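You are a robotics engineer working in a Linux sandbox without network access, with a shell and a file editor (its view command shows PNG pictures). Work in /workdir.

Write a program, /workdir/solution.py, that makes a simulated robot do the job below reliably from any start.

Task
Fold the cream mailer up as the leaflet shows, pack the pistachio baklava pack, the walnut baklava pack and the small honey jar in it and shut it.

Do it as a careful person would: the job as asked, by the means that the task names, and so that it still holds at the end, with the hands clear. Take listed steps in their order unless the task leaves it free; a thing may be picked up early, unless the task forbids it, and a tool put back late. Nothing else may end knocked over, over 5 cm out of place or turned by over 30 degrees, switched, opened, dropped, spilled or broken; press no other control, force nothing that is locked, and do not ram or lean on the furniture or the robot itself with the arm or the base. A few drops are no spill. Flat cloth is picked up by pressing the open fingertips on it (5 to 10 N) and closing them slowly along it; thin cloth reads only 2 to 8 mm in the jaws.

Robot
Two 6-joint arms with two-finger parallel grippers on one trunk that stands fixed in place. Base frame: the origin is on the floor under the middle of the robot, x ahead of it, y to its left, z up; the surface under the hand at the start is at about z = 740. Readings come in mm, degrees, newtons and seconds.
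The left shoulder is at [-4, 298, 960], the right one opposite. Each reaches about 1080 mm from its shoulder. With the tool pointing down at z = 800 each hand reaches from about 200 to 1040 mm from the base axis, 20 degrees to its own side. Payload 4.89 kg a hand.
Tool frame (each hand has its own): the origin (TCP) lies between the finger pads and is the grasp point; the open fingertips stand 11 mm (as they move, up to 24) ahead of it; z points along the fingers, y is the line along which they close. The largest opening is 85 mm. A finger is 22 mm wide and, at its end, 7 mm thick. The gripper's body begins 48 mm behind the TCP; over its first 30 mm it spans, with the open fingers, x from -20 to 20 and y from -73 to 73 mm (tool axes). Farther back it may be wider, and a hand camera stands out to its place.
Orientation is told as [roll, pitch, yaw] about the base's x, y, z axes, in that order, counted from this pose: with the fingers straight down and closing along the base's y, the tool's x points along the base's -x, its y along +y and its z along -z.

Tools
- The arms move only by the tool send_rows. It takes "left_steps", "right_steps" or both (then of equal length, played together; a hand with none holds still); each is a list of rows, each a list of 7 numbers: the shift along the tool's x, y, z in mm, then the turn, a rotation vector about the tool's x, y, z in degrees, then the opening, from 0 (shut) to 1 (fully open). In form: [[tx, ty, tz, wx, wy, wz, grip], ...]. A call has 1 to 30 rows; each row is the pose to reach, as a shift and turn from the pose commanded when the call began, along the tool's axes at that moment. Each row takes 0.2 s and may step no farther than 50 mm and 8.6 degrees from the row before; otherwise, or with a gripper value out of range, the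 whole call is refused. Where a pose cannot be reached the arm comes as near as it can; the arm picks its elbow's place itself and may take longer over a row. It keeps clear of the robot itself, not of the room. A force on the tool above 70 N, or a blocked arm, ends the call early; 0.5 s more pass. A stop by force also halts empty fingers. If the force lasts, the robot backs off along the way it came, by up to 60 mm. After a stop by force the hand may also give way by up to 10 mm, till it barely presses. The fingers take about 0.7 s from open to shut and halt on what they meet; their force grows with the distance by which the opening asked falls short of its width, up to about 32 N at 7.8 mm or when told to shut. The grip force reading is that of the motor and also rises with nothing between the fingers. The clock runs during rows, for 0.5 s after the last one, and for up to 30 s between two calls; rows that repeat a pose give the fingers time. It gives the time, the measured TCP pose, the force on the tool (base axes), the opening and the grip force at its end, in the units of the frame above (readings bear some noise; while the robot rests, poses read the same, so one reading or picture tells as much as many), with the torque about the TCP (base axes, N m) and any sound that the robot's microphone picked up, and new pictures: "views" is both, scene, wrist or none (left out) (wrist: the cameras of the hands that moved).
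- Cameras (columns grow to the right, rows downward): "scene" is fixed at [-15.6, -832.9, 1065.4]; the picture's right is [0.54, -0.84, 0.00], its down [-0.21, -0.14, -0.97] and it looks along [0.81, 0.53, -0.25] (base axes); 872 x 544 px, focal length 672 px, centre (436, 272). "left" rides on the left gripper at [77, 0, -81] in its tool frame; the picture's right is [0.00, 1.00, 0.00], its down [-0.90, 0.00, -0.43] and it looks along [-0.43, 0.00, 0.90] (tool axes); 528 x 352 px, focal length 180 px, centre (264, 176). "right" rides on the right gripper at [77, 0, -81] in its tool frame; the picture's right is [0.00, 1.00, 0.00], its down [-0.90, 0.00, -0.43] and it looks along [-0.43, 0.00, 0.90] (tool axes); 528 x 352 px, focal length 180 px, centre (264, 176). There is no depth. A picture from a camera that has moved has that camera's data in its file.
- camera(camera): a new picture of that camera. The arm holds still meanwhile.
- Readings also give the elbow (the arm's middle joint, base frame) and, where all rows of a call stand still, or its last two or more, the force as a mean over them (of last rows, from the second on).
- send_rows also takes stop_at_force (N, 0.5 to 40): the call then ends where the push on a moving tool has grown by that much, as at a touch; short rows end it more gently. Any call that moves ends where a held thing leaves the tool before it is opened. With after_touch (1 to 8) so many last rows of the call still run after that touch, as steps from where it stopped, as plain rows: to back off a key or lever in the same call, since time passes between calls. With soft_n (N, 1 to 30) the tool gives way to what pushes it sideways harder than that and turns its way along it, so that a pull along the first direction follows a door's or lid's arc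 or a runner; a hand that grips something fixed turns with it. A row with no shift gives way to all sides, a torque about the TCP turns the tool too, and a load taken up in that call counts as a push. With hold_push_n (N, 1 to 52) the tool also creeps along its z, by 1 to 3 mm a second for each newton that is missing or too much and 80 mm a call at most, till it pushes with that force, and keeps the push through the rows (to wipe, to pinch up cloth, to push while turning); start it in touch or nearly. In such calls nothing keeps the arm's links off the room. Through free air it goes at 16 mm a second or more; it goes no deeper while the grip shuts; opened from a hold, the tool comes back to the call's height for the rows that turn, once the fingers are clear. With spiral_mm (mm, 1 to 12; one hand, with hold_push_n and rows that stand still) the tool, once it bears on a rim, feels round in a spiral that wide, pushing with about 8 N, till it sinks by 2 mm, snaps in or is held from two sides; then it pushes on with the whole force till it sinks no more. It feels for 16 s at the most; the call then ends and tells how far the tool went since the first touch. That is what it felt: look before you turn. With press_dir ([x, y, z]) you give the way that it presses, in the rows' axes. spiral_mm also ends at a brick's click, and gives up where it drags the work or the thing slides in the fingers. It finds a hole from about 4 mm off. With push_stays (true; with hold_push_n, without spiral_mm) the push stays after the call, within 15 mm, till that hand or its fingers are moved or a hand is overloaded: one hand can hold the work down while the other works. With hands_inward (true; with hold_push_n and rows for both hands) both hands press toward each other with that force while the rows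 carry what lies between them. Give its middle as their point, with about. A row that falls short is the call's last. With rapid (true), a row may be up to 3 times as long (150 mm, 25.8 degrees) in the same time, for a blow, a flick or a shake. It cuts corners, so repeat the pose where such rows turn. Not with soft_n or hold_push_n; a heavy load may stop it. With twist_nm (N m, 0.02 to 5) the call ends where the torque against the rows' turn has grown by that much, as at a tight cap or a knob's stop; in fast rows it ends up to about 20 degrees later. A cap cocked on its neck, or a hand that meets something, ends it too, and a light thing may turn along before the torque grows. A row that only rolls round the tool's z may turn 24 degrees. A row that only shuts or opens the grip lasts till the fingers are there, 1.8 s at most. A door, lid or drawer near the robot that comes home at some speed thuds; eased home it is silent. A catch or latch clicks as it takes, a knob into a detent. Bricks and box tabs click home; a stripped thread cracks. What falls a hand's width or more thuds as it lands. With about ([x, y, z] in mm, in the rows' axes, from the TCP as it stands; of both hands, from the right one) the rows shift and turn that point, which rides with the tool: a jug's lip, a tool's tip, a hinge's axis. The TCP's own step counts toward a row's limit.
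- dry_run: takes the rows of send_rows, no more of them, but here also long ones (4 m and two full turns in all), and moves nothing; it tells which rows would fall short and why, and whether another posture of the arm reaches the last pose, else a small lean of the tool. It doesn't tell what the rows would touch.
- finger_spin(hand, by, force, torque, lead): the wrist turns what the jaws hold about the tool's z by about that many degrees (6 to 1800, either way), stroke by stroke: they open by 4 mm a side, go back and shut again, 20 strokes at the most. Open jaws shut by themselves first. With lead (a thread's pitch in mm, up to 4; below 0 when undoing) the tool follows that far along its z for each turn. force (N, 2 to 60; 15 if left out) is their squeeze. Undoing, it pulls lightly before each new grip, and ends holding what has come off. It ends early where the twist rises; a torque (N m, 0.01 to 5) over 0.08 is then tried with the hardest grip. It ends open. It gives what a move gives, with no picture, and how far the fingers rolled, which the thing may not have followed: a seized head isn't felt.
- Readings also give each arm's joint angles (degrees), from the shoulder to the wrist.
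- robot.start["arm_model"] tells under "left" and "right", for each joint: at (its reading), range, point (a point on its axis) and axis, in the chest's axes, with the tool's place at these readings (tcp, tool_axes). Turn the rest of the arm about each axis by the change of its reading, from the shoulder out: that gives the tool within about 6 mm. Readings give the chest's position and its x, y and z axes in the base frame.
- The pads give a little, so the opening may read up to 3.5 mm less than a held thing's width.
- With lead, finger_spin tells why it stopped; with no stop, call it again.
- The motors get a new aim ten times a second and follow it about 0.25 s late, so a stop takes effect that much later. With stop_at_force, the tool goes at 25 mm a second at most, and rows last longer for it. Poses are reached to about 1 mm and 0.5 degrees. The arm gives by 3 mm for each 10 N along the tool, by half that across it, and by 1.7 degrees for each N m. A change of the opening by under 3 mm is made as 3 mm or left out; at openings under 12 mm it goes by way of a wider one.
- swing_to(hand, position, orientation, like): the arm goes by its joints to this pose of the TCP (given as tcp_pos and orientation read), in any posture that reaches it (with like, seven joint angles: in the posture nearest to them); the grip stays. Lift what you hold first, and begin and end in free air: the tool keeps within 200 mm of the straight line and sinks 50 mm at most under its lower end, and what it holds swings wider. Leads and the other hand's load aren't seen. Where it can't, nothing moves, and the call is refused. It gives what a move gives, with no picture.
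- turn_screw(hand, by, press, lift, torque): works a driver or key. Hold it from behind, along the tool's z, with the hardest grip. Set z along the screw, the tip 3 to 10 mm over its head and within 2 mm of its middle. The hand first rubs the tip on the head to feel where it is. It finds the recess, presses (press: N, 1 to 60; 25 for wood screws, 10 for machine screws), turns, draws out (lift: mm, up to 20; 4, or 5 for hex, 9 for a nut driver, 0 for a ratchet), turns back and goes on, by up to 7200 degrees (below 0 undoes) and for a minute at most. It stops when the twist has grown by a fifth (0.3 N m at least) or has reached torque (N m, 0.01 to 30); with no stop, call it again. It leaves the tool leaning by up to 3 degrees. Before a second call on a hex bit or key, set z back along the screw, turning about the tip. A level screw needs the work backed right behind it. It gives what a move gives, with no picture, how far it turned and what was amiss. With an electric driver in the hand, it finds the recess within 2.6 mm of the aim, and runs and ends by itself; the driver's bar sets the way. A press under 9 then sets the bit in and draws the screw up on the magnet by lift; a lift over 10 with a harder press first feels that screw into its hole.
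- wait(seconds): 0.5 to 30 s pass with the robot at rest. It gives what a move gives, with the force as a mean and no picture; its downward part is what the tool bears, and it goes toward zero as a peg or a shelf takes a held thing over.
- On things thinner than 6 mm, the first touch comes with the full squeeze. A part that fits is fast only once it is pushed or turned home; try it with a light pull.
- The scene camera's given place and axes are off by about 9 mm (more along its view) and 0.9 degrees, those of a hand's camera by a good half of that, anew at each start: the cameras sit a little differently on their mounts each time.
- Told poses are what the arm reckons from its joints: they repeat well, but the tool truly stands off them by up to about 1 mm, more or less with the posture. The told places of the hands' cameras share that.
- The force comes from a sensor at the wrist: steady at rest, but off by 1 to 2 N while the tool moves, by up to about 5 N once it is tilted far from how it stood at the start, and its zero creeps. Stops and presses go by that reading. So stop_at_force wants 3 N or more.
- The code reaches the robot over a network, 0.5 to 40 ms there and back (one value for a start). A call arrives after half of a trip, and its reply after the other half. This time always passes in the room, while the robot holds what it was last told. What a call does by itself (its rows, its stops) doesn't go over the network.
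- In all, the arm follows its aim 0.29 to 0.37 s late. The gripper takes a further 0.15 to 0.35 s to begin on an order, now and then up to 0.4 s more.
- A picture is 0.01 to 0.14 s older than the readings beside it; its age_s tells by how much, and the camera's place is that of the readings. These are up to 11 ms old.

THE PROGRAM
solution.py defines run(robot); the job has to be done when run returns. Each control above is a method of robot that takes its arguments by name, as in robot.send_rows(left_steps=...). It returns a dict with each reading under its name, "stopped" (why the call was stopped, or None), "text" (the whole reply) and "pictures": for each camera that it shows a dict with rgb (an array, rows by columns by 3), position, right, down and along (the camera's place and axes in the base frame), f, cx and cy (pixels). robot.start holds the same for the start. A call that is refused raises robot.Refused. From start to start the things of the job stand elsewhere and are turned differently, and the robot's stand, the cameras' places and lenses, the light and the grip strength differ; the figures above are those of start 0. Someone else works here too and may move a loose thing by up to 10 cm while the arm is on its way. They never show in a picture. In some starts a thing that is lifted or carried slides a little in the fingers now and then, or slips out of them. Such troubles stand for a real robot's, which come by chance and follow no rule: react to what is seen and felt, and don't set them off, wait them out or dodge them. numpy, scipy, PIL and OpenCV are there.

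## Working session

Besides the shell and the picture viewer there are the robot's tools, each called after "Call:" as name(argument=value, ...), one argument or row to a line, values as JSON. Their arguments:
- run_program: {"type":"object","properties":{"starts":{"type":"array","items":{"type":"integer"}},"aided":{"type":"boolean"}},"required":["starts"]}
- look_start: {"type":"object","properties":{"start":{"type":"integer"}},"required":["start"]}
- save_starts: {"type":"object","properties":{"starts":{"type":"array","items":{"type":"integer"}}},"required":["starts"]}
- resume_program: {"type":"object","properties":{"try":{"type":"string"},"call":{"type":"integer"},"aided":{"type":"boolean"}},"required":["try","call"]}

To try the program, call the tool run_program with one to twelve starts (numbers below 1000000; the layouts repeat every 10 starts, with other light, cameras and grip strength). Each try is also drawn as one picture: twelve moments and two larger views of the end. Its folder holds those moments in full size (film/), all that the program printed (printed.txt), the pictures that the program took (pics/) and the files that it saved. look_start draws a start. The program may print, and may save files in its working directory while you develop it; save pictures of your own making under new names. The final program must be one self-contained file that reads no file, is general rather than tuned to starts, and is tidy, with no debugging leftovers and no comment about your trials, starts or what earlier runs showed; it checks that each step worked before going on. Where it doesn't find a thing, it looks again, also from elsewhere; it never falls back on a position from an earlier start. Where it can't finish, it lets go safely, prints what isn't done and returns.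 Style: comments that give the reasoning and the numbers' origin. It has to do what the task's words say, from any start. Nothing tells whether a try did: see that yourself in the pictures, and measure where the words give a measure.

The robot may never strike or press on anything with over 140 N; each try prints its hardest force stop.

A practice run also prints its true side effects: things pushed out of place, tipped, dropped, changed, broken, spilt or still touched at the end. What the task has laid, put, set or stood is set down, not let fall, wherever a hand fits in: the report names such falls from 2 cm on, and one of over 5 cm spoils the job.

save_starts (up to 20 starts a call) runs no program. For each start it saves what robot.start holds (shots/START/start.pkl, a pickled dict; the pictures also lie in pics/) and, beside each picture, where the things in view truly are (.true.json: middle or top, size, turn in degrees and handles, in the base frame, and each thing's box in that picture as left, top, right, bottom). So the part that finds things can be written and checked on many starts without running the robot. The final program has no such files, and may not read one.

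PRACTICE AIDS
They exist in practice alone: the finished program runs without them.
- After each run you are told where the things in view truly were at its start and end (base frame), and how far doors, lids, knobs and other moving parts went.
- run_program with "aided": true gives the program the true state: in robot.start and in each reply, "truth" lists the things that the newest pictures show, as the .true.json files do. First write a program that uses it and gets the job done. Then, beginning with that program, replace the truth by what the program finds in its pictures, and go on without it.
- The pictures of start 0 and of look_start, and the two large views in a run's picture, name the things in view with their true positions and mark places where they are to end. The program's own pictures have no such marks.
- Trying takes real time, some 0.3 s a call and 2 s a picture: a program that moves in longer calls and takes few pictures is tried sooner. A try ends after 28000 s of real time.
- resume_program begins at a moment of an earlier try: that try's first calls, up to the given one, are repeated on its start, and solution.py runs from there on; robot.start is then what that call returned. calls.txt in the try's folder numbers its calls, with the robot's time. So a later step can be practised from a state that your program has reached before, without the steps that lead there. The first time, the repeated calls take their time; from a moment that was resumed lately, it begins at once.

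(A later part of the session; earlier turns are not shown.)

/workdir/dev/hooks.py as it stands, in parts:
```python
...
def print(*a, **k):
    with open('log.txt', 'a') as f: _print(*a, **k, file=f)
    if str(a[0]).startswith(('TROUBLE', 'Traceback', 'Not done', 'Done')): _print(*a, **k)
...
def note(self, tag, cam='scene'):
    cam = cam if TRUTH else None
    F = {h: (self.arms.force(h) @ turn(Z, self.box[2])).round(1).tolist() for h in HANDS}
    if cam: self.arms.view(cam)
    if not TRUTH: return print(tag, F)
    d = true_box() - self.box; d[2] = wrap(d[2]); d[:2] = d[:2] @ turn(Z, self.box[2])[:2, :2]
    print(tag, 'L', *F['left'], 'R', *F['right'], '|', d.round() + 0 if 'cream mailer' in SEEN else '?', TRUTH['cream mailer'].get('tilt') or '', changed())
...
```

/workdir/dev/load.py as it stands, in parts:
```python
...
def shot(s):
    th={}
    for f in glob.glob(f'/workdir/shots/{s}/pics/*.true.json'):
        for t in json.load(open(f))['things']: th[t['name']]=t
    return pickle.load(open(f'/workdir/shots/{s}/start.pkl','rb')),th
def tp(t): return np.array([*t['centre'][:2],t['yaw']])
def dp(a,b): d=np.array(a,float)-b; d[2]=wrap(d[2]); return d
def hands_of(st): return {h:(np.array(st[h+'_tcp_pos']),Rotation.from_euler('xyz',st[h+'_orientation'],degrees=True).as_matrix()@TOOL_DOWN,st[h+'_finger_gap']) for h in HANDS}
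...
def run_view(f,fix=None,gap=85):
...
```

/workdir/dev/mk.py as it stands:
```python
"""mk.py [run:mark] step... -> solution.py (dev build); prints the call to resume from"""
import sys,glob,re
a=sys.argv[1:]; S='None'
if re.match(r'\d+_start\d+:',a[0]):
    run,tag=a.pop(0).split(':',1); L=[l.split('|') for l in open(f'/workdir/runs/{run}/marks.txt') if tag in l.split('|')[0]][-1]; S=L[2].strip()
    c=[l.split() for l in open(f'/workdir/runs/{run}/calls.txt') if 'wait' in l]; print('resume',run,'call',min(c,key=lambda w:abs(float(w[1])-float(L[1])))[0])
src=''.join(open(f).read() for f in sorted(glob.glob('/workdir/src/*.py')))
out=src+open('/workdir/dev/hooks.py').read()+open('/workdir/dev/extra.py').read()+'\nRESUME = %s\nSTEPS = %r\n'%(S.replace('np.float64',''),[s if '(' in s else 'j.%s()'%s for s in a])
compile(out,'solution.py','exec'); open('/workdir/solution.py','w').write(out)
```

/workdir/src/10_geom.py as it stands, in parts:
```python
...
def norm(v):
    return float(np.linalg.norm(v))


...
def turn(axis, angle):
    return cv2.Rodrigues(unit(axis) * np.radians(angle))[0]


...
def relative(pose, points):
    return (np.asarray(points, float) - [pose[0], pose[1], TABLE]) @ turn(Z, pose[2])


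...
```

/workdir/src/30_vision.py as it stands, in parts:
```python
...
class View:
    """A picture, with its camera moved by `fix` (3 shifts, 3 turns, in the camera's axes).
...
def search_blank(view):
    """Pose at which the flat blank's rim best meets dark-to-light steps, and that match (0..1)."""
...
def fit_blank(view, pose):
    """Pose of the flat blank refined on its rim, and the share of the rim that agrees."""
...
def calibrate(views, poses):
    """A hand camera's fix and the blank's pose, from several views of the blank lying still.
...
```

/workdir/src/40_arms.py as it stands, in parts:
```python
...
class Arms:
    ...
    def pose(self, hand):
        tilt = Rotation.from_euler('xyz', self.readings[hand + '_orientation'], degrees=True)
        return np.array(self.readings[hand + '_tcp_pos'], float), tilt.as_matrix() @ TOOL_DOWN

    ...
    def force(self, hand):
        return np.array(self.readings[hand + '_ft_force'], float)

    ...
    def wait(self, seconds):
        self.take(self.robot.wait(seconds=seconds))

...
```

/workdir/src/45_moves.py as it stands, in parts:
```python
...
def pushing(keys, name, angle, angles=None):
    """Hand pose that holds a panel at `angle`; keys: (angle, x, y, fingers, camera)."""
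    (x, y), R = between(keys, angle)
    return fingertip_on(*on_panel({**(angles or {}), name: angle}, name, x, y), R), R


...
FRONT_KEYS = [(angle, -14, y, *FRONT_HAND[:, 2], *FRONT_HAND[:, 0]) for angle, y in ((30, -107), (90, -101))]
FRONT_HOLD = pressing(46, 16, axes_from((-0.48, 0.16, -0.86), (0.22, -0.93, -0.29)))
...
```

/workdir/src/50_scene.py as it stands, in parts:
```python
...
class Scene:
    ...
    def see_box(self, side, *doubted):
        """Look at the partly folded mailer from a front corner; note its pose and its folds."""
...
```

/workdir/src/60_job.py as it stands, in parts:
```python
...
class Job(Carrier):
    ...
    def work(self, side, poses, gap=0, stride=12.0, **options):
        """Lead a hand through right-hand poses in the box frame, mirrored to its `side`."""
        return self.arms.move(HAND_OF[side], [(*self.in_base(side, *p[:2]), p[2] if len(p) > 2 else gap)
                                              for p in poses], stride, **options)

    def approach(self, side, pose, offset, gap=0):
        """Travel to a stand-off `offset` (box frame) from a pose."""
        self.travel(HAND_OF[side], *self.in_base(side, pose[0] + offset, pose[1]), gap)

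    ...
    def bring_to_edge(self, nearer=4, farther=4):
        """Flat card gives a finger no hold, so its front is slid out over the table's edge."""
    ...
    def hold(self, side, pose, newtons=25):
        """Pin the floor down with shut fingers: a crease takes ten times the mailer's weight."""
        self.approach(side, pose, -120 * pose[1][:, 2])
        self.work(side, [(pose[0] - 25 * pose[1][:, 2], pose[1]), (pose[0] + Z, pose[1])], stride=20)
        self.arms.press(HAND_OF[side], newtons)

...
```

View /tmp/c.png

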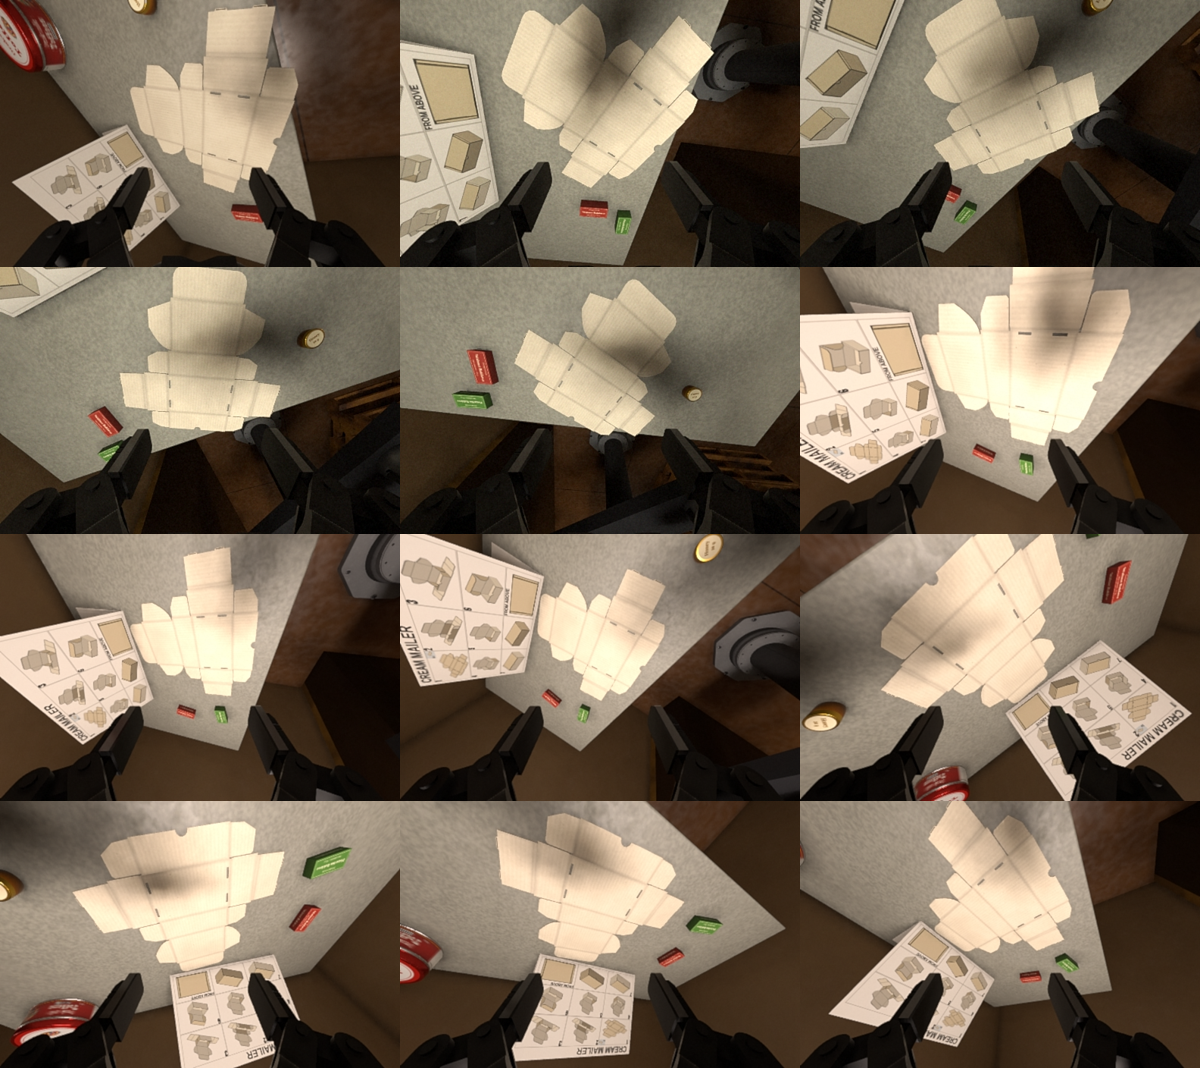

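```bash
cd /workdir && cat > dev/b1.py <<'E'
exec(open('/workdir/dev/load.py').read())
for s in (25,27):
    t=tp(shot(s)[1]['cream mailer'])
    for f in sorted(glob.glob(f'/workdir/runs/049_start{s}/pics/*.png')):
        if '000_' in f: continue
        v=run_view(f); p,a=fit_blank(v,t); q,m=search_blank(v); q2,a2=fit_blank(v,q)
        print(s,f[-13:],dp(p,t),'%.2f'%a,'| search %.2f'%m,dp(q,t),'%.2f'%a2,v.focus)
E
python3 dev/b1.py
```

```text
25 /004_left.png [6.2 1.9 0.8] 0.57 | search 0.64 [13.  0.  1.] 0.58 180.0
25 /006_left.png [ 3.8 -4.4  0.7] 0.60 | search 0.73 [  7. -12.   1.] 0.60 180.0
25 /009_left.png [-3.4 -5.8  0.6] 0.48 | search 0.61 [  1. -12.   1.] 0.47 180.0
25 013_right.png [-12.3   2.4   1.2] 0.25 | search 0.60 [-5.  6.  1.] 0.26 180.0
25 015_right.png [-13.6   1.8   1.4] 0.31 | search 0.57 [-5.  6.  1.] 0.28 180.0
25 017_right.png [-2.1  3.3  0.2] 0.32 | search 0.55 [-11.   0.   1.] 0.32 180.0
25 020_right.png [-0.4 -0.2  0.4] 0.39 | search 0.63 [-5.  0.  1.] 0.36 180.0
27 004_right.png [-2.6  4.9  0.7] 0.23 | search 0.39 [ 9. 21. -1.] 0.26 180.0
27 006_right.png [0.2 6.5 0.1] 0.23 | search 0.53 [ 3. 21. -1.] 0.22 180.0
27 008_right.png [-3.9  5.1  0.3] 0.36 | search 0.61 [-9. 15. -1.] 0.37 180.0
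27 011_right.png [-7.7  2.5  0.3] 0.46 | search 0.57 [-9.  9. -1.] 0.47 180.0
27 014_right.png [ 8.9 -4.3  0.2] 0.35 | search 0.60 [15.  3. -1.] 0.35 180.0
27 016_right.png [8.  2.  0.2] 0.35 | search 0.65 [15. 15. -1.] 0.35 180.0
27 019_right.png [3.3 6.5 0.5] 0.38 | search 0.63 [ 9. 21. -1.] 0.38 180.0
27 021_right.png [-2.   7.9  0.9] 0.46 | search 0.65 [ 3. 21. -1.] 0.45 180.0
27 024_right.png [ 0.6 -4.2 -0.9] 0.34 | search 0.58 [ 9. -9. -1.] 0.34 180.0
27 026_right.png [ 4.8 -0.2 -0.7] 0.38 | search 0.66 [15. -3. -1.] 0.32 180.0
27 028_right.png [ 8.2 -5.8  0.1] 0.34 | search 0.62 [15.  3. -1.] 0.34 180.0
27 031_right.png [7.4 0.9 0.1] 0.33 | search 0.62 [15. 15. -1.] 0.36 180.0
```

```bash
cd /workdir && cat > dev/b2.py <<'E'
exec(open('/workdir/dev/load.py').read())
for s,ns in ((25,'004_left 006_left 009_left'),(25,'013_right 015_right 017_right'),(25,'013_right 015_right 020_right'),(27,'004_right 014_right 024_right'),(27,'011_right 021_right 031_right'),(27,'004_right 006_right 008_right')):
    t=tp(shot(s)[1]['cream mailer'])
    V=[run_view(f'/workdir/runs/049_start{s}/pics/{n}.png') for n in ns.split()]
    P=[fit_blank(v,search_blank(v)[0])[0] for v in V]
    fix,p,m=calibrate(V,P); print(s,fix,dp(p,t),'%.2f'%m,['%.2f'%fit_blank(v,p)[1] for v in V])
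E
python3 dev/b2.py; grep -v "^edge" runs/049_start24/log.txt | cut -c1-220; tail -8 runs/049_start29/log.txt | cut -c1-200; head -8 runs/049_start29/log.txt
```

```text
25 [-0.1 -5.8  2.7  0.2  0.  -0. ] [ 2.3 -0.9  0.6] 0.14 ['0.90', '1.00', '0.84']
25 [-4.8  1.4 15.1  0.6 -0.2 -0. ] [-1.3  2.2  0.8] 0.13 ['0.97', '0.88', '0.90']
25 [-4.7  1.4 15.2  0.6 -0.3  0.1] [-0.9  2.2  0.7] 0.14 ['0.96', '0.88', '0.99']
27 [ 1.4 -7.1  8.9  0.6  0.8 -0.4] [2.  0.5 0.5] 0.19 ['0.79', '1.00', '0.85']
27 [ 2.6 -6.3  9.5  0.8  0.6 -0.2] [1.6 1.1 0.3] 0.18 ['0.87', '1.00', '0.97']
27 [ 0.9 -6.3  9.5  0.8  0.8 -0.3] [2.3 1.  0.4] 0.16 ['0.79', '0.94', '0.94']
place (array([ 630.4, -278.6, -134.9]), 1) (23.986073560164982, np.float64(1.6088412424499108))
place (array([ 703.8, -323.4, -104.9]), 1) (28.474526379982876, 40)
ready? pistachio baklava pack -1
  to [ 687.9 -617.9  -17.5] [200. 280.   0.]
  pick pistachio baklava pack right 56.44889887819969 [ 0.2  0.4 -0.9]
  seen (array([ 945.7, -121.9,   64.8]), np.float64(0.9600009738046548)) [ 1.9 -1.2  2.6]
  gap 43.9 23.3
   ! stopped in row 7 (right hand): the force on the tool changed by as much as was asked; the commanded pose now lies on the row's line, as far along as the tool got
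  down [-0.1  0.4  0.5] [-0.6  1.3  2.9]
ready? pistachio baklava pack 69.73838284734717
ready? walnut baklava pack -11.144432843020562
  to [ 461.6 -618.5  -26.3] [360. 120.   0.]
  pick walnut baklava pack right -8.736257169886489 [ 0.6  0.  -0.8]
  draw walnut baklava pack right [-173.2  100.     0. ] 29.0 18.0
  pick walnut baklava pack right -4.67711994145945 [ 0.5  0.  -0.9]
  draw walnut baklava pack right [-173.2  100.     0. ] 29.0 18.0
  pick walnut baklava pack right -1.7154693806762547 [ 0.5  0.  -0.9]
  seen (array([1053.6, -189.7,    4.8]), np.float64(0.9603307766059443)) [-1.7  0.4  1.1]
  gap 43.9 23.1
   ! stopped in row 7 (right hand): the force on the tool changed by as much as was asked; the commanded pose now lies on the row's line, as far along as the tool got
  down [ 0.  -0.9  4.4] [-0.1  1.8  1.2]
ready? walnut baklava pack 58.32338179113134
ready? small honey jar -1
  to [ 574.9 -674.7  -26.3] [320. 240.   0.]
  pick small honey jar right 62.96041634110688 [ 0.2 -0.3 -0.9]
  seen (array([ 574.4, -590.4,    0. ]), np.float64(0.6804223737230882)) [-0.4  1.1  0. ]
  gap 41.6 23.2
   ! stopped in row 7 (right hand): the force on the tool changed by as much as was asked; the commanded pose now lies on the row's line, as far along as the tool got
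  down [-0.3 -0.9  0.5] [1.1 0.7 0.4]
ready? small honey jar 31.304505253165118
   ! stopped in row 3 (right hand): the held thing left the tool; the commanded pose is now the measured one
held L -4.0 -0.4 26.1 R 4.6 -3.0 5.1 | [-1. -5.  0.] 11 wR=22 back=18 lid=5
  peak L -5.4 -0.1 28.2 R 8.1 1.7 20.6 | [-1. -5. -1.]  beR=-27 wR=9 back=146 lid=-18 beL=-27
   ! stopped in row 6 (left hand): the held thing left the tool; the commanded pose is now the measured one
see 0 r m 0.68 moved [ -1. -10.   1.] err [ 1. -0.  1.]  | back=84 lid=-6 beL=-12
   ! stopped in row 3 (right hand): the held thing left the tool; the commanded pose is now the measured one
see 1 r m 0.67 moved [0. 0. 0.] err [ 0. -1.  1.]  | beR=-12
see 2 l m 0.64 moved [-0.  2. -1.] err [0. 1. 0.]  | 
   ! stopped in row 26 (right hand): the force on the tool passed its limit at 70 N (the readings are from after the stop); the commanded pose is now the measured one
  peak L -1.6 -0.8 1.9 R 1.2 -2.9 5.6 | [-1.  5. -1.]  feR=-6 front=136 feL=-6 back=82
see 3 l m 0.50 moved [-2.  8. -2.] err [-0.  1. -1.] feR-23 | feR=-4 front=79
see 4 l m 0.50 moved [ 0. -0.  0.] err [-0.  1. -1.] feR-23 feL-20 | feL=-4
see 5 l m 0.49 moved [-0.  0.  0.] err [-0.  1. -0.] feR-22 feL-21 | back=77 beL=92
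see 6 l m 0.55 moved [-1. -2. -1.] err [-1. -1. -1.] feR-23 | front=74 feL=89
see 7 r m 0.53 moved [2. 0. 1.] err [ 1. -1. -0.] feR-24 | 
see 8 r m 0.52 moved [0. 1. 0.] err [1. 0. 0.] feR-24 | beR=88
see 9 r m 0.57 moved [-0. -0.  0.] err [ 0. -1.  0.]  | feR=89 front=72
see 10 r m 0.56 moved [-1.  1. -0.] err [-0. -0.  0.]  | front=79 back=85
pinched 9.2 L 1.8 -1.5 30.7 R 1.4 0.4 1.0 | [-1.  1.  0.]  iR=112 tR=68 oR=90 feR=90 beR=90 front=81
None
   ! stopped in row 3 (right hand): the held thing left the tool; the commanded pose is now the measured one
see 11 r m 0.46 moved [-1.  1.  1.] err [-1. -1. -0.] feL+6 | oR=43 feR=89 beR=88 front=79
see 12 l m 0.54 moved [-1. -2. -1.] err [-1. -1. -1.]  | iR=62 tR=37
   ! stopped in row 20 (left hand): the held thing left the tool; the commanded pose is now the measured one
pinched 9.2 L -2.7 0.1 -0.2 R 2.7 -2.0 31.8 | [0. 3. 0.]  front=81 back=84 oL=90 tL=63 beL=90 iL=117
   ! stopped in row 3 (right hand): the force on the tool passed its limit at 70 N (the readings are from after the stop); the commanded pose is now the measured one
None
see 13 l m 0.42 moved [ 1.  7. -2.] err [ 0.  0. -0.] lid-5 | iR=60 front=79 feL=84 oL=42
see 14 r m 0.39 moved [-33.   5.  -4.] err [ 1.  0. -0.] lid-7 | oR=16 feR=80 back=82
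  pick pistachio baklava pack right 69.61217941695517 [ 0.  0. -1.]
  seen (array([ 689. , -618.7,  162.8]), np.float64(0.9584510150044131)) [ 0.8 -0.6  0.3]
  gap 43.9 23.8
   ! stopped in row 7 (right hand): the force on the tool changed by as much as was asked; the commanded pose now lies on the row's line, as far along as the tool got
  down [ 0.3 -0.5  0. ] [0.8 0.5 1.1]
see 15 r m 0.34 moved [-11.   0.  -0.] err [ 2. -1.  0.] lid-7 | 
see 16 r m 0.37 moved [-10.   0.   0.] err [ 2. -1.  1.] lid-8 | 
see 17 r m 0.35 moved [-10.   1.  -1.] err [ 2. -1. -0.] lid-7 | 
see 18 r m 0.37 moved [-12.  -1.  -0.] err [ 0. -2.  0.] lid-8 | iL=61
TROUBLE j.pack(PISTACHIO) the mailer is lost from sight
   ! heard: click, click
click, click
see 13 r m 0.58 moved [-0.  1.  1.] err [ 2. -1.  1.]  | iR=86 tR=93 back=89
see 14 l m 0.63 moved [ 0.  1. -0.] err [-1. -1. -0.]  | tL=93 iL=86
  pick pistachio baklava pack left 66.81648213142998 [ 0.2  0.  -1. ]
  seen (array([931.4, 489.9,   4.5]), np.float64(0.9508800323690066)) [1.9 1.5 0. ]
  gap 44.0 34.7
TROUBLE j.pack(PISTACHIO) the left hand finds no free way
place (array([643.1, 251.2, -89.9]), -1) (np.float64(58.54792574195429), np.float64(12.833969418556238))
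place (array([687.6, 251.3, -89.9]), -1) (80.0, 40)
ready? pistachio baklava pack 66.81648213142998
ready? walnut baklava pack 30.43424103954129
ready? small honey jar 61.78342508672117
edge [ -82.7 -124.4]
   ! stopped in row 3 (left hand): the held thing left the tool; the commanded pose is now the measured one
edge [  1.7 -63.4]
```

```bash
cd /workdir && cat runs/049_start24/marks.txt | cut -d'|' -f1,2 | tr '\n' ' '; echo; sed -n 118,150p runs/049_start24/calls.txt | tr '\n' ';'; echo; cat runs/049_start24/printed.txt | cut -c1-300; ls runs/049_start24/film runs/049_start24/pics | grep png | tr '\n' ' '
```

```text
j.survey()|38.1 j.choose_places()|40.1 j.put_things_ready()|156.3 back|248.4 front|312.5 ears|410.1 righted|440.0 rolled1|474.8 j.fold_up()|519.5 j.move_box()|543.7 
118 194.1 s camera;119 198.5 s send_rows;120 201.8 s send_rows;121 205.5 s send_rows;122 208.6 s send_rows;123 211.2 s send_rows;124 213.3 s send_rows;125 213.3 s camera;126 218.8 s send_rows;127 229.3 s wait;128 229.3 s camera;129 232.4 s send_rows;130 235.4 s send_rows;131 237.0 s send_rows;132 238.8 s send_rows;133 245.2 s send_rows;134 245.3 s camera;135 248.4 s wait;136 251.3 s send_rows;137 253.4 s send_rows;138 254.7 s send_rows;139 256.7 s send_rows;140 258.6 s send_rows;141 258.6 s camera;142 260.8 s send_rows;143 260.8 s camera;144 262.0 s send_rows;145 263.0 s send_rows;146 265.1 s send_rows;147 265.1 s camera;148 269.1 s send_rows;149 271.2 s send_rows;150 273.2 s send_rows;
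TROUBLE j.pack(PISTACHIO) the mailer is lost from sight
00_0s.png 01_23s.png 02_63s.png 03_91s.png 04_120s.png 05_169s.png 06_211s.png 07_273s.png 08_334s.png 09_420s.png 10_563s.png 11_596s.png 000_left.png 000_right.png 000_scene.png 004_left.png 006_left.png 009_left.png 011_left.png 015_right.png 018_right.png 020_right.png 023_right.png 025_right.png 027_right.png 034_right.png 047_right.png 059_right.png 063_right.png 074_right.png 078_right.png 081_right.png 094_right.png 098_right.png 110_right.png 118_right.png 121_right.png 123_right.png 125_right.png 127_right.png 129_right.png 134_right.png 141_right.png 144_right.png 153_scene.png 157_scene.png 164_right.png 172_right.png 174_right.png 178_right.png 184_left.png 190_scene.png 194_left.png 202_left.png 209_left.png 216_left.png 222_right.png 229_right.png 236_right.png 248_right.png 255_scene.png 262_right.png 270_left.png 276_scene.png 282_left.png 293_right.png 297_right.png 315_right.png 317_right.png 319_right.png 322_right.png 
```

```bash
cd /workdir && python3 - <<'E'
from PIL import Image
d='/workdir/runs/049_start24/'
f=['pics/184_left.png','pics/190_scene.png','pics/194_left.png','pics/276_scene.png']
W=Image.new('RGB',(1300,840))
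for i,x in enumerate(f):
    im=Image.open(d+x)
    if 'scene' in x: im=im.crop((200,60,850,480))
    W.paste(im.resize((650,420)),(i%2*650,i//2*420))
W.save('/tmp/c.png')
E
sed -n 149,162p runs/049_start24/calls.txt | tr '\n' ';'; cat runs/049_start24/log.txt | grep -n "edge"
```

```text
149 271.2 s send_rows;150 273.2 s send_rows;151 276.1 s send_rows;152 276.1 s camera;153 281.5 s send_rows;154 282.9 s send_rows;155 288.7 s send_rows;156 299.2 s wait;157 299.2 s camera;158 302.9 s send_rows;159 304.6 s send_rows;160 306.7 s send_rows;161 306.7 s camera;162 311.4 s send_rows;31:edge [-171.4  -38.1]
33:edge [-4.3 -0.7]
34:edge [-3.2 -0.3]
39:edge [9.2 6.8]
42:edge [ 0.9 -1.8]
```

View /tmp/c.png

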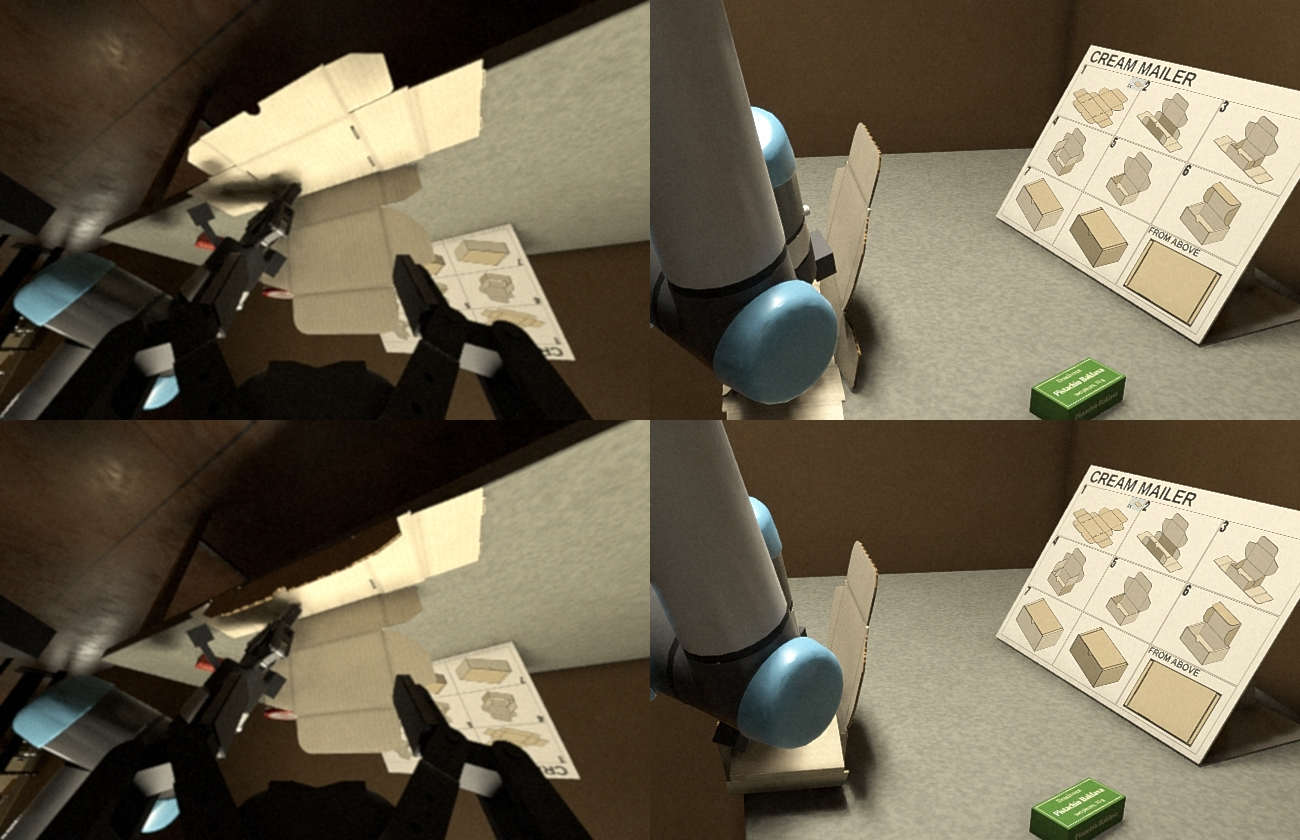

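```bash
cd /workdir && cat >> dev/extra.py <<'E'
def probe_front(j, n=3):
    side = j.side; a = j.arms
    j.bring_to_edge(9, 9); j.hold(side, FRONT_HOLD, 30); j.see_box(-side)
    under = pushing(FRONT_KEYS, 'front', -20); j.approach(-side, under, [0, -35, -5]); j.work(-side, [under])
    A = np.linspace(-10, 163, 24)
    def log(tag): print(tag, 'L', a.force('left') @ turn(Z, j.box[2]), 'R', a.force('right') @ turn(Z, j.box[2]), 'Rpos', relative(j.box, a.pose('right')[0]), 'Lpos', relative(j.box, a.pose('left')[0]), np.array(a.readings['right_joint angles']), np.array(a.readings['left_joint angles']))
    log('start')
    for i in range(0, 24, n):
        j.work(-side, [pushing(FRONT_KEYS, 'front', x) for x in A[i:i + n]]); log('%d' % A[min(i + n, 24) - 1])
    for i in range(6): a.wait(.7); log('w')
    j.note('peak')
E
python3 dev/mk.py 049_start24:back "probe_front(j)"
```

```text
resume 049_start24 call 135
```

Call:
resume_program(
  try="049_start24",
  call=135,
  aided=true,
)

```text
start 24: the program ran to its end; ended at 301 s after 34 calls; force stops 1, the hardest at 70 N; side effects: gift box is still touched; gift box front is still touched; picture: runs/051_start24/film.png
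truly, at the start (base frame, mm): cream mailer middle [747.0, -294.0, 741.0], turned -159.0 degrees; pistachio baklava pack middle [946.0, -121.0, 754.0], turned 64.0 degrees; cream mailer inside top [748.0, -298.0, 743.0], turned -159.0 degrees; walnut baklava pack middle [1064.0, -195.0, 754.0], turned 4.0 degrees; small honey jar middle [574.0, -590.0, 756.0], turned 45.0 degrees; cream mailer front wall middle [716.0, -213.0, 741.0], turned to 0.0 degrees (shut 90.0, open 0.0); cream mailer right inner wall middle [568.0, -363.0, 741.0], turned to 0.0 degrees (shut 90.0, open 0.0); cream mailer right front ear middle [609.0, -255.0, 741.0], turned to -0.0 degrees (shut 90.0, open 0.0); cream mailer right back ear middle [670.0, -415.0, 741.0], turned to 0.0 degrees (shut 90.0, open 0.0); cream mailer right lid wing middle [711.0, -493.0, 741.0], turned to 0.0 degrees (shut 90.0, open 0.0); cream mailer right wall top middle [599.0, -351.0, 741.0], turned to 0.0 degrees (shut 90.0, open 0.0); cream mailer left front ear middle [823.0, -173.0, 741.0], turned to -0.0 degrees (shut 90.0, open 0.0); cream mailer right outer wall middle [631.0, -339.0, 741.0], turned to -0.0 degrees (shut 90.0, open 0.0); cream mailer lid middle [808.0, -455.0, 741.0], turned to -0.0 degrees (shut 90.0, open 0.0); cream mailer back wall middle [778.0, -376.0, 741.0], turned to -0.0 degrees (shut 90.0, open 0.0)
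truly, at the end (base frame, mm): cream mailer middle [638.0, -283.0, 741.0], turned -136.0 degrees; pistachio baklava pack middle [688.0, -618.0, 754.0], turned -18.0 degrees; cream mailer inside top [640.0, -286.0, 743.0], turned -136.0 degrees; walnut baklava pack middle [462.0, -620.0, 754.0], turned -26.0 degrees; small honey jar middle [575.0, -675.0, 756.0], turned 18.0 degrees; cream mailer front wall middle [614.0, -259.0, 762.0], turned to 137.8 degrees (shut 90.0, open 0.0); cream mailer back wall middle [679.0, -327.0, 772.0], turned to 82.4 degrees (shut 90.0, open 0.0); cream mailer right outer wall middle [548.0, -369.0, 742.0], turned to 0.6 degrees (shut 90.0, open 0.0); cream mailer right back ear middle [600.0, -410.0, 770.0], turned to -12.4 degrees (shut 90.0, open 0.0); cream mailer right front ear middle [529.0, -335.0, 764.0], turned to -9.3 degrees (shut 90.0, open 0.0); cream mailer right wall top middle [523.0, -392.0, 742.0], turned to -0.0 degrees (shut 90.0, open 0.0); cream mailer lid middle [691.0, -339.0, 855.0], turned to -5.7 degrees (shut 90.0, open 0.0); cream mailer right lid wing middle [613.0, -409.0, 857.0], turned to 8.6 degrees (shut 90.0, open 0.0); cream mailer left front ear middle [695.0, -177.0, 764.0], turned to -9.3 degrees (shut 90.0, open 0.0); cream mailer right inner wall middle [499.0, -415.0, 743.0], turned to -0.0 degrees (shut 90.0, open 0.0); cream mailer left outer wall middle [727.0, -198.0, 742.0], turned to 0.3 degrees (shut 90.0, open 0.0)
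truly, parts that move: cream mailer front wall turns from 90 (shut) to 0 (open) degrees: 0 at the start, 0 to 138.2 on the way, 137.8 at the end; cream mailer right inner wall turns from 90 (shut) to 0 (open) degrees: 0 at the start, -0.3 to 0 on the way, -0 at the end; cream mailer right front ear turns from 90 (shut) to 0 (open) degrees: -0 at the start, -10.7 to -0 on the way, -9.3 at the end; cream mailer right back ear turns from 90 (shut) to 0 (open) degrees: 0 at the start, -27 to 0.1 on the way, -12.4 at the end; cream mailer right lid wing turns from 90 (shut) to 0 (open) degrees: 0 at the start, 0 to 22 on the way, 8.6 at the end; cream mailer right wall top turns from 90 (shut) to 0 (open) degrees: 0 at the start, 0 to 0.3 on the way, -0 at the end; cream mailer left front ear turns from 90 (shut) to 0 (open) degrees: -0 at the start, -10.7 to -0 on the way, -9.3 at the end; cream mailer right outer wall turns from 90 (shut) to 0 (open) degrees: -0 at the start, -0 to 0.6 on the way, 0.6 at the end
```

```bash
cd /workdir && cat runs/050*/log.txt | cut -c1-260
```

```text
cat: 'runs/050*/log.txt': No such file or directory
```

```bash
cd /workdir && cat runs/051*/log.txt | cut -c1-260; ls runs | tail -4
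```

```text
edge [9.2 6.9]
see 0 r m 0.67 moved [0. 1. 0.] err [ 0. -1.  1.]  | wR=9 lid=-6 beR=-12 back=84
edge [ 0.8 -2.1]
see 1 l m 0.62 moved [-1.  2. -1.] err [-1.  1.  0.]  | beL=-12
start L [-1.3 -0.9 -1.5] R [ 2.5 -4.3 29.5] Rpos [50.1 18.2 25.8] Lpos [  14.2 -128.3   -8.6] [-13.2  34.    0.  132.4 190.8  70.3  18.3] [ 42.1  58.6   0.   97.7 203.3  87.9  -1.8]
5 L [-1.8 -1.4 -4.8] R [ 2.7 -4.2 29.7] Rpos [50.1 18.2 25.8] Lpos [  14.  -132.3   11.8] [-13.2  34.    0.  132.4 190.8  70.3  18.3] [ 42.   55.8   0.   99.3 202.   87.9  -1.8]
27 L [-2.9 -3.5 -4.6] R [ 2.5 -3.8 29.9] Rpos [50.1 18.3 25.8] Lpos [  13.7 -126.8   31.9] [-13.2  34.    0.  132.4 190.8  70.3  18.3] [ 42.   53.6   0.   99.1 199.7  87.9  -1.8]
50 L [-1.1 -5.6 -3.5] R [ 2.6 -3.8 29.3] Rpos [50.1 18.3 25.8] Lpos [  14.1 -114.2   46.4] [-13.2  34.    0.  132.4 190.9  70.3  18.3] [ 42.1  52.7   0.   97.1 196.8  87.9  -1.8]
72 L [-1.5 -5.  -1.2] R [ 2.1 -3.7 29.7] Rpos [50.1 18.3 25.8] Lpos [ 13.7 -97.   55.2] [-13.2  34.    0.  132.4 190.9  70.3  18.3] [ 42.2  53.1   0.   94.1 194.3  88.   -1.7]
95 L [-1.4 -4.  -0.4] R [ 2.  -3.5 29.9] Rpos [50.  18.4 25.8] Lpos [ 13.8 -78.9  56.3] [-13.2  34.    0.  132.4 190.9  70.3  18.3] [ 42.2  54.3   0.   90.7 192.2  88.   -1.7]
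117 L [-0.8 -3.7  0.1] R [ 1.8 -3.1 29.6] Rpos [50.  18.4 25.8] Lpos [ 13.6 -62.   52. ] [-13.2  34.    0.  132.4 190.9  70.3  18.3] [ 42.3  56.1   0.   87.2 190.5  88.   -1.6]
140 L [-0.6 -8.3  1. ] R [ 1.7 -2.7 29.4] Rpos [50.  18.7 25.8] Lpos [ 13.9 -34.6  57.1] [-13.2  34.1   0.  132.3 191.   70.4  18.3] [ 42.4  57.8   0.   81.5 186.1  88.1  -1.6]
   ! stopped in row 3 (right hand): the force on the tool passed its limit at 70 N (the readings are from after the stop); the commanded pose is now the measured one
163 L [-0.4 -2.1  2.5] R [ 2.8 -1.1  5.9] Rpos [50.5 20.1 27.8] Lpos [ 13.6 -28.9  56.4] [-13.4  33.9   0.  132.5 191.3  70.1  18.3] [ 42.4  58.5   0.   80.5 186.4  88.   -1.7]
w L [-0.7 -2.   2.1] R [ 1.4 -2.7  5.9] Rpos [50.  20.3 26.9] Lpos [ 13.5 -29.   56.6] [-13.4  34.    0.  132.5 191.4  70.1  18.3] [ 42.4  58.5   0.   80.5 186.4  88.   -1.7]
w L [-1.  -1.8  2.4] R [ 1.8 -2.8  5.9] Rpos [50.  20.3 26.9] Lpos [ 13.5 -29.   56.6] [-13.4  34.    0.  132.4 191.4  70.1  18.3] [ 42.4  58.5   0.   80.5 186.4  88.   -1.7]
w L [-1.  -1.8  2.3] R [ 1.6 -2.3  6.4] Rpos [50.  20.3 26.9] Lpos [ 13.5 -29.   56.6] [-13.4  34.    0.  132.4 191.4  70.1  18.3] [ 42.4  58.5   0.   80.5 186.4  88.   -1.7]
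w L [-1.  -1.7  2.1] R [ 1.4 -2.7  6.2] Rpos [50.  20.3 26.9] Lpos [ 13.5 -29.   56.6] [-13.4  34.    0.  132.4 191.4  70.1  18.3] [ 42.4  58.5   0.   80.5 186.4  88.   -1.7]
w L [-0.8 -1.3  2. ] R [ 1.3 -2.9  6.1] Rpos [49.9 20.4 26.9] Lpos [ 13.5 -29.   56.6] [-13.4  34.    0.  132.4 191.4  70.1  18.3] [ 42.4  58.5   0.   80.5 186.4  88.   -1.7]
w L [-1.1 -1.5  2.3] R [ 1.3 -2.3  6. ] Rpos [49.9 20.4 26.9] Lpos [ 13.5 -29.   56.6] [-13.4  34.    0.  132.4 191.4  70.1  18.3] [ 42.4  58.5   0.   80.5 186.4  88.   -1.7]
peak L -1.1 -1.5 2.3 R 1.3 -2.3 6.0 | [-1.  6. -1.]  feR=-9 front=138 back=82 feL=-9
049_start26
049_start27
049_start29
051_start24
```

```bash
cd /workdir && python3 - <<'E'
p='dev/extra.py'; s=open(p).read()
a=s.index("    A = np.linspace(-10, 163, 24)"); 
s=s[:a]+'''    def log(tag): print(tag, 'L', a.force('left') @ turn(Z, j.box[2]), 'R', a.force('right') @ turn(Z, j.box[2]), 'Rpos', relative(j.box, a.pose('right')[0]), 'Lpos', relative(j.box, a.pose('left')[0]), 'M', np.array(a.readings['right_moment']) @ turn(Z, j.box[2]) * 10)
    j.work(-side, [pushing(FRONT_KEYS, 'front', x) for x in np.linspace(-10, 133, 20)]); log('133')
    for x in range(137, 164, 3):
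        j.work(-side, [pushing(FRONT_KEYS, 'front', x)]); log(x)
    j.note('peak')
'''
open(p,'w').write(s)
E
python3 dev/mk.py 049_start24:back "probe_front(j)"
```

```text
resume 049_start24 call 135
```

Call:
resume_program(
  try="049_start24",
  call=135,
  aided=true,
)

```text
start 24: the program ran to its end; ended at 296 s after 31 calls; force stops 0; side effects: gift box is still touched; gift box front is still touched; picture: runs/052_start24/film.png
truly, at the start (base frame, mm): cream mailer middle [747.0, -294.0, 741.0], turned -159.0 degrees; pistachio baklava pack middle [946.0, -121.0, 754.0], turned 64.0 degrees; cream mailer inside top [748.0, -298.0, 743.0], turned -159.0 degrees; walnut baklava pack middle [1064.0, -195.0, 754.0], turned 4.0 degrees; small honey jar middle [574.0, -590.0, 756.0], turned 45.0 degrees; cream mailer front wall middle [716.0, -213.0, 741.0], turned to 0.0 degrees (shut 90.0, open 0.0); cream mailer right inner wall middle [568.0, -363.0, 741.0], turned to 0.0 degrees (shut 90.0, open 0.0); cream mailer right front ear middle [609.0, -255.0, 741.0], turned to -0.0 degrees (shut 90.0, open 0.0); cream mailer right back ear middle [670.0, -415.0, 741.0], turned to 0.0 degrees (shut 90.0, open 0.0); cream mailer right lid wing middle [711.0, -493.0, 741.0], turned to 0.0 degrees (shut 90.0, open 0.0); cream mailer right wall top middle [599.0, -351.0, 741.0], turned to 0.0 degrees (shut 90.0, open 0.0); cream mailer left front ear middle [823.0, -173.0, 741.0], turned to -0.0 degrees (shut 90.0, open 0.0); cream mailer right outer wall middle [631.0, -339.0, 741.0], turned to -0.0 degrees (shut 90.0, open 0.0); cream mailer lid middle [808.0, -455.0, 741.0], turned to -0.0 degrees (shut 90.0, open 0.0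); cream mailer back wall middle [778.0, -376.0, 741.0], turned to -0.0 degrees (shut 90.0, open 0.0)
truly, at the end (base frame, mm): cream mailer middle [633.0, -279.0, 741.0], turned -135.0 degrees; pistachio baklava pack middle [688.0, -618.0, 754.0], turned -18.0 degrees; cream mailer inside top [636.0, -282.0, 743.0], turned -135.0 degrees; walnut baklava pack middle [462.0, -620.0, 754.0], turned -26.0 degrees; small honey jar middle [575.0, -675.0, 756.0], turned 18.0 degrees; cream mailer front wall middle [612.0, -258.0, 756.0], turned to 152.0 degrees (shut 90.0, open 0.0); cream mailer back wall middle [675.0, -322.0, 772.0], turned to 83.3 degrees (shut 90.0, open 0.0); cream mailer right back ear middle [598.0, -406.0, 770.0], turned to -12.5 degrees (shut 90.0, open 0.0); cream mailer right outer wall middle [545.0, -367.0, 741.0], turned to 0.0 degrees (shut 90.0, open 0.0); cream mailer right front ear middle [529.0, -327.0, 771.0], turned to -47.3 degrees (shut 90.0, open 0.0); cream mailer right wall top middle [521.0, -391.0, 742.0], turned to 0.0 degrees (shut 90.0, open 0.0); cream mailer lid middle [686.0, -332.0, 856.0], turned to -5.7 degrees (shut 90.0, open 0.0); cream mailer right lid wing middle [610.0, -404.0, 857.0], turned to 8.6 degrees (shut 90.0, open 0.0); cream mailer left front ear middle [680.0, -176.0, 771.0], turned to -47.3 degrees (shut 90.0, open 0.0); cream mailer right inner wall middle [498.0, -415.0, 742.0], turned to -0.0 degrees (shut 90.0, open 0.0); cream mailer left outer wall middle [720.0, -191.0, 741.0], turned to 0.0 degrees (shut 90.0, open 0.0)
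truly, parts that move: cream mailer front wall turns from 90 (shut) to 0 (open) degrees: 0 at the start, 0 to 152 on the way, 152 at the end; cream mailer right inner wall turns from 90 (shut) to 0 (open) degrees: 0 at the start, 0 to 0 on the way, -0 at the end; cream mailer right front ear turns from 90 (shut) to 0 (open) degrees: -0 at the start, -47.3 to -0 on the way, -47.3 at the end; cream mailer right back ear turns from 90 (shut) to 0 (open) degrees: 0 at the start, -12.5 to 0 on the way, -12.5 at the end; cream mailer right lid wing turns from 90 (shut) to 0 (open) degrees: 0 at the start, 0 to 8.6 on the way, 8.6 at the end; cream mailer right wall top turns from 90 (shut) to 0 (open) degrees: 0 at the start, 0 to 0 on the way, 0 at the end; cream mailer left front ear turns from 90 (shut) to 0 (open) degrees: -0 at the start, -47.3 to -0 on the way, -47.3 at the end; cream mailer right outer wall turns from 90 (shut) to 0 (open) degrees: -0 at the start, -0 to 0.2 on the way, 0 at the end
```

```bash
cd /workdir && cat runs/$(ls runs | tail -1)/log.txt | cut -c1-260
```

```text
edge [9.2 6.9]
   ! stopped in row 3 (right hand): the held thing left the tool; the commanded pose is now the measured one
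see 0 r m 0.66 moved [0. 1. 0.] err [ 0. -1.  1.]  | wR=9 lid=-6 beR=-12 back=84
edge [ 1.  -2.1]
see 1 l m 0.63 moved [-1.  2. -1.] err [-0.  1.  0.]  | beL=-12
133 L [-1.4 -4.3 -1.3] R [ 2.2 -3.3 29.4] Rpos [49.2 18.5 26.1] Lpos [ 14.  -46.4  53.3] M [-1.1  0.1 -0.5]
137 L [-1.2 -5.4 -0.3] R [ 1.6 -2.8 29.3] Rpos [49.2 18.5 26.1] Lpos [ 14.7 -39.1  56.8] M [-1.2 -0.6 -0.4]
140 L [-1.8 -7.   0.4] R [ 1.7 -3.1 29.5] Rpos [49.2 18.5 26.1] Lpos [ 14.6 -35.5  58.4] M [-0.7 -0.1 -0.6]
143 L [-1.2 -7.3  1.8] R [ 2.2 -2.8 29.4] Rpos [49.1 18.6 26.1] Lpos [ 14.6 -34.4  57.3] M [-0.8  0.1 -0.5]
146 L [-1.3 -9.   3.2] R [ 1.9 -2.6 29.1] Rpos [49.1 18.6 26.1] Lpos [ 14.8 -33.3  56. ] M [-0.5 -0.1 -0.7]
149 L [-0.5 -9.5  3.6] R [ 1.7 -2.3 29.2] Rpos [49.2 18.6 26.1] Lpos [ 14.6 -31.9  54.9] M [-0.8 -0.3 -0.5]
152 L [ -0.5 -10.    5.7] R [ 1.5 -2.4 28.9] Rpos [49.1 18.7 26.1] Lpos [ 14.6 -31.3  53.8] M [-0.2 -0.1 -0.8]
155 L [ -1.2 -11.4   6.3] R [ 1.9 -2.2 28.8] Rpos [49.2 18.8 26.1] Lpos [ 14.7 -30.2  52.2] M [-0.3  0.3 -0.8]
158 L [ -1.4 -12.1   8.1] R [ 1.8 -1.6 28.7] Rpos [49.  18.8 26. ] Lpos [ 14.6 -29.2  51.1] M [-0.7  0.1 -0.5]
161 L [ -1.5 -12.7   9.6] R [-0.1 -0.1 28.3] Rpos [49.  18.9 26. ] Lpos [ 14.6 -27.9  49.7] M [ 0.1  0.8 -1.1]
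peak L -1.5 -12.7 9.6 R -0.1 -0.1 28.3 | [0. 0. 0.]  feR=-36 front=150 feL=-36
```

```bash
cd /workdir
cat dev/t14.py | head -40; nproc; python3 - <<'E'
exec(open('/workdir/dev/load.py').read())
import os
for s in sorted(map(int,os.listdir('shots')),key=lambda s:(s%10,s)):
    st,th=shot(s); t=tp(th['cream mailer']); o=[]
    for c,p in st['pictures'].items():
        q,m=search_blank(View(c,p,hands_of(st))); o.append('%s %.2f%s'%(c[0],m,'*' if norm(dp(q,t))<60 else ' '))
    print(s,*o,end=' | ')
E
```

```text
exec(open('/workdir/dev/load.py').read())
class R0: start=None
for s in range(10):
    st,th=shot(s); R0.start=st; j=Job(R0); j.box=tp(th['cream mailer']); j.things={n:tp(th[n]) for n in THINGS}
    j.edge=np.array([585,-277,-135.]) if j.box[1]<0 else np.array([660,270,-90.])
    j.bare=lambda p:True
    t=time.time(); print('layout',s); j.choose_places(); print('   t',round(time.time()-t,1))
    for n in THINGS:
        r=j.readiness(n,j.things[n]); line='   %s %.0f'%(n[:4],r)
        if r<=12:
            pose,goal=j.ready_place(n); w=best_way(j.ways_on_table(n,j.things[n]),goal)
            line+=' -> %s box %s | %s %.0f later %.0f'%(pose,relative(j.folding_place,on_table(pose,0*Z))[:2],w[1],w[0],j.readiness(n,pose)); j.things[n]=pose
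        print(line)
    print('   t',round(time.time()-t,1))
2
0 s 0.45* r 0.59* l 0.46* | 10 s 0.67* r 0.54* l 0.47* | 1 s 0.78* r 0.62* l 0.42* | 11 s 0.58* r 0.55* l 0.44* | 2 s 0.74* r 0.38* l 0.43* | 12 s 0.74* r 0.38* l 0.38* | 22 s 0.34* r 0.40* l 0.37* | 32 s 0.79* r 0.37* l 0.45* | 42 s 0.60* r 0.49* l 0.37* | 52 s 0.61* r 0.48* l 0.56* | 62 s 0.66* r 0.54* l 0.48* | 3 s 0.70* r 0.67* l 0.50* | 13 s 0.68* r 0.44* l 0.56* | 4 s 0.77* r 0.67* l 0.56* | 14 s 0.68* r 0.67* l 0.52* | 5 s 0.55* r 0.58* l 0.56* | 15 s 0.80* r 0.56* l 0.46* | 25 s 0.65* r 0.44* l 0.42* | 6 s 0.75* r 0.59* l 0.52* | 16 s 0.64* r 0.39* l 0.37* | 36 s 0.67* r 0.44* l 0.37* | 46 s 0.54* r 0.62* l 0.47* | 7 s 0.74* r 0.47* l 0.28  | 17 s 0.58* r 0.52* l 0.36* | 27 s 0.76* r 0.35* l 0.56* | 37 s 0.79* r 0.59* l 0.55* | 47 s 0.74* r 0.54* l 0.28  | 8 s 0.80* r 0.64* l 0.58* | 18 s 0.75* r 0.47* l 0.59* | 9 s 0.47  r 0.44* l 0.29* | 19 s 0.73* r 0.40* l 0.45* | 39 s 0.75* r 0.40* l 0.61* | 49 s 0.70* r 0.59* l 0.32* | 
```

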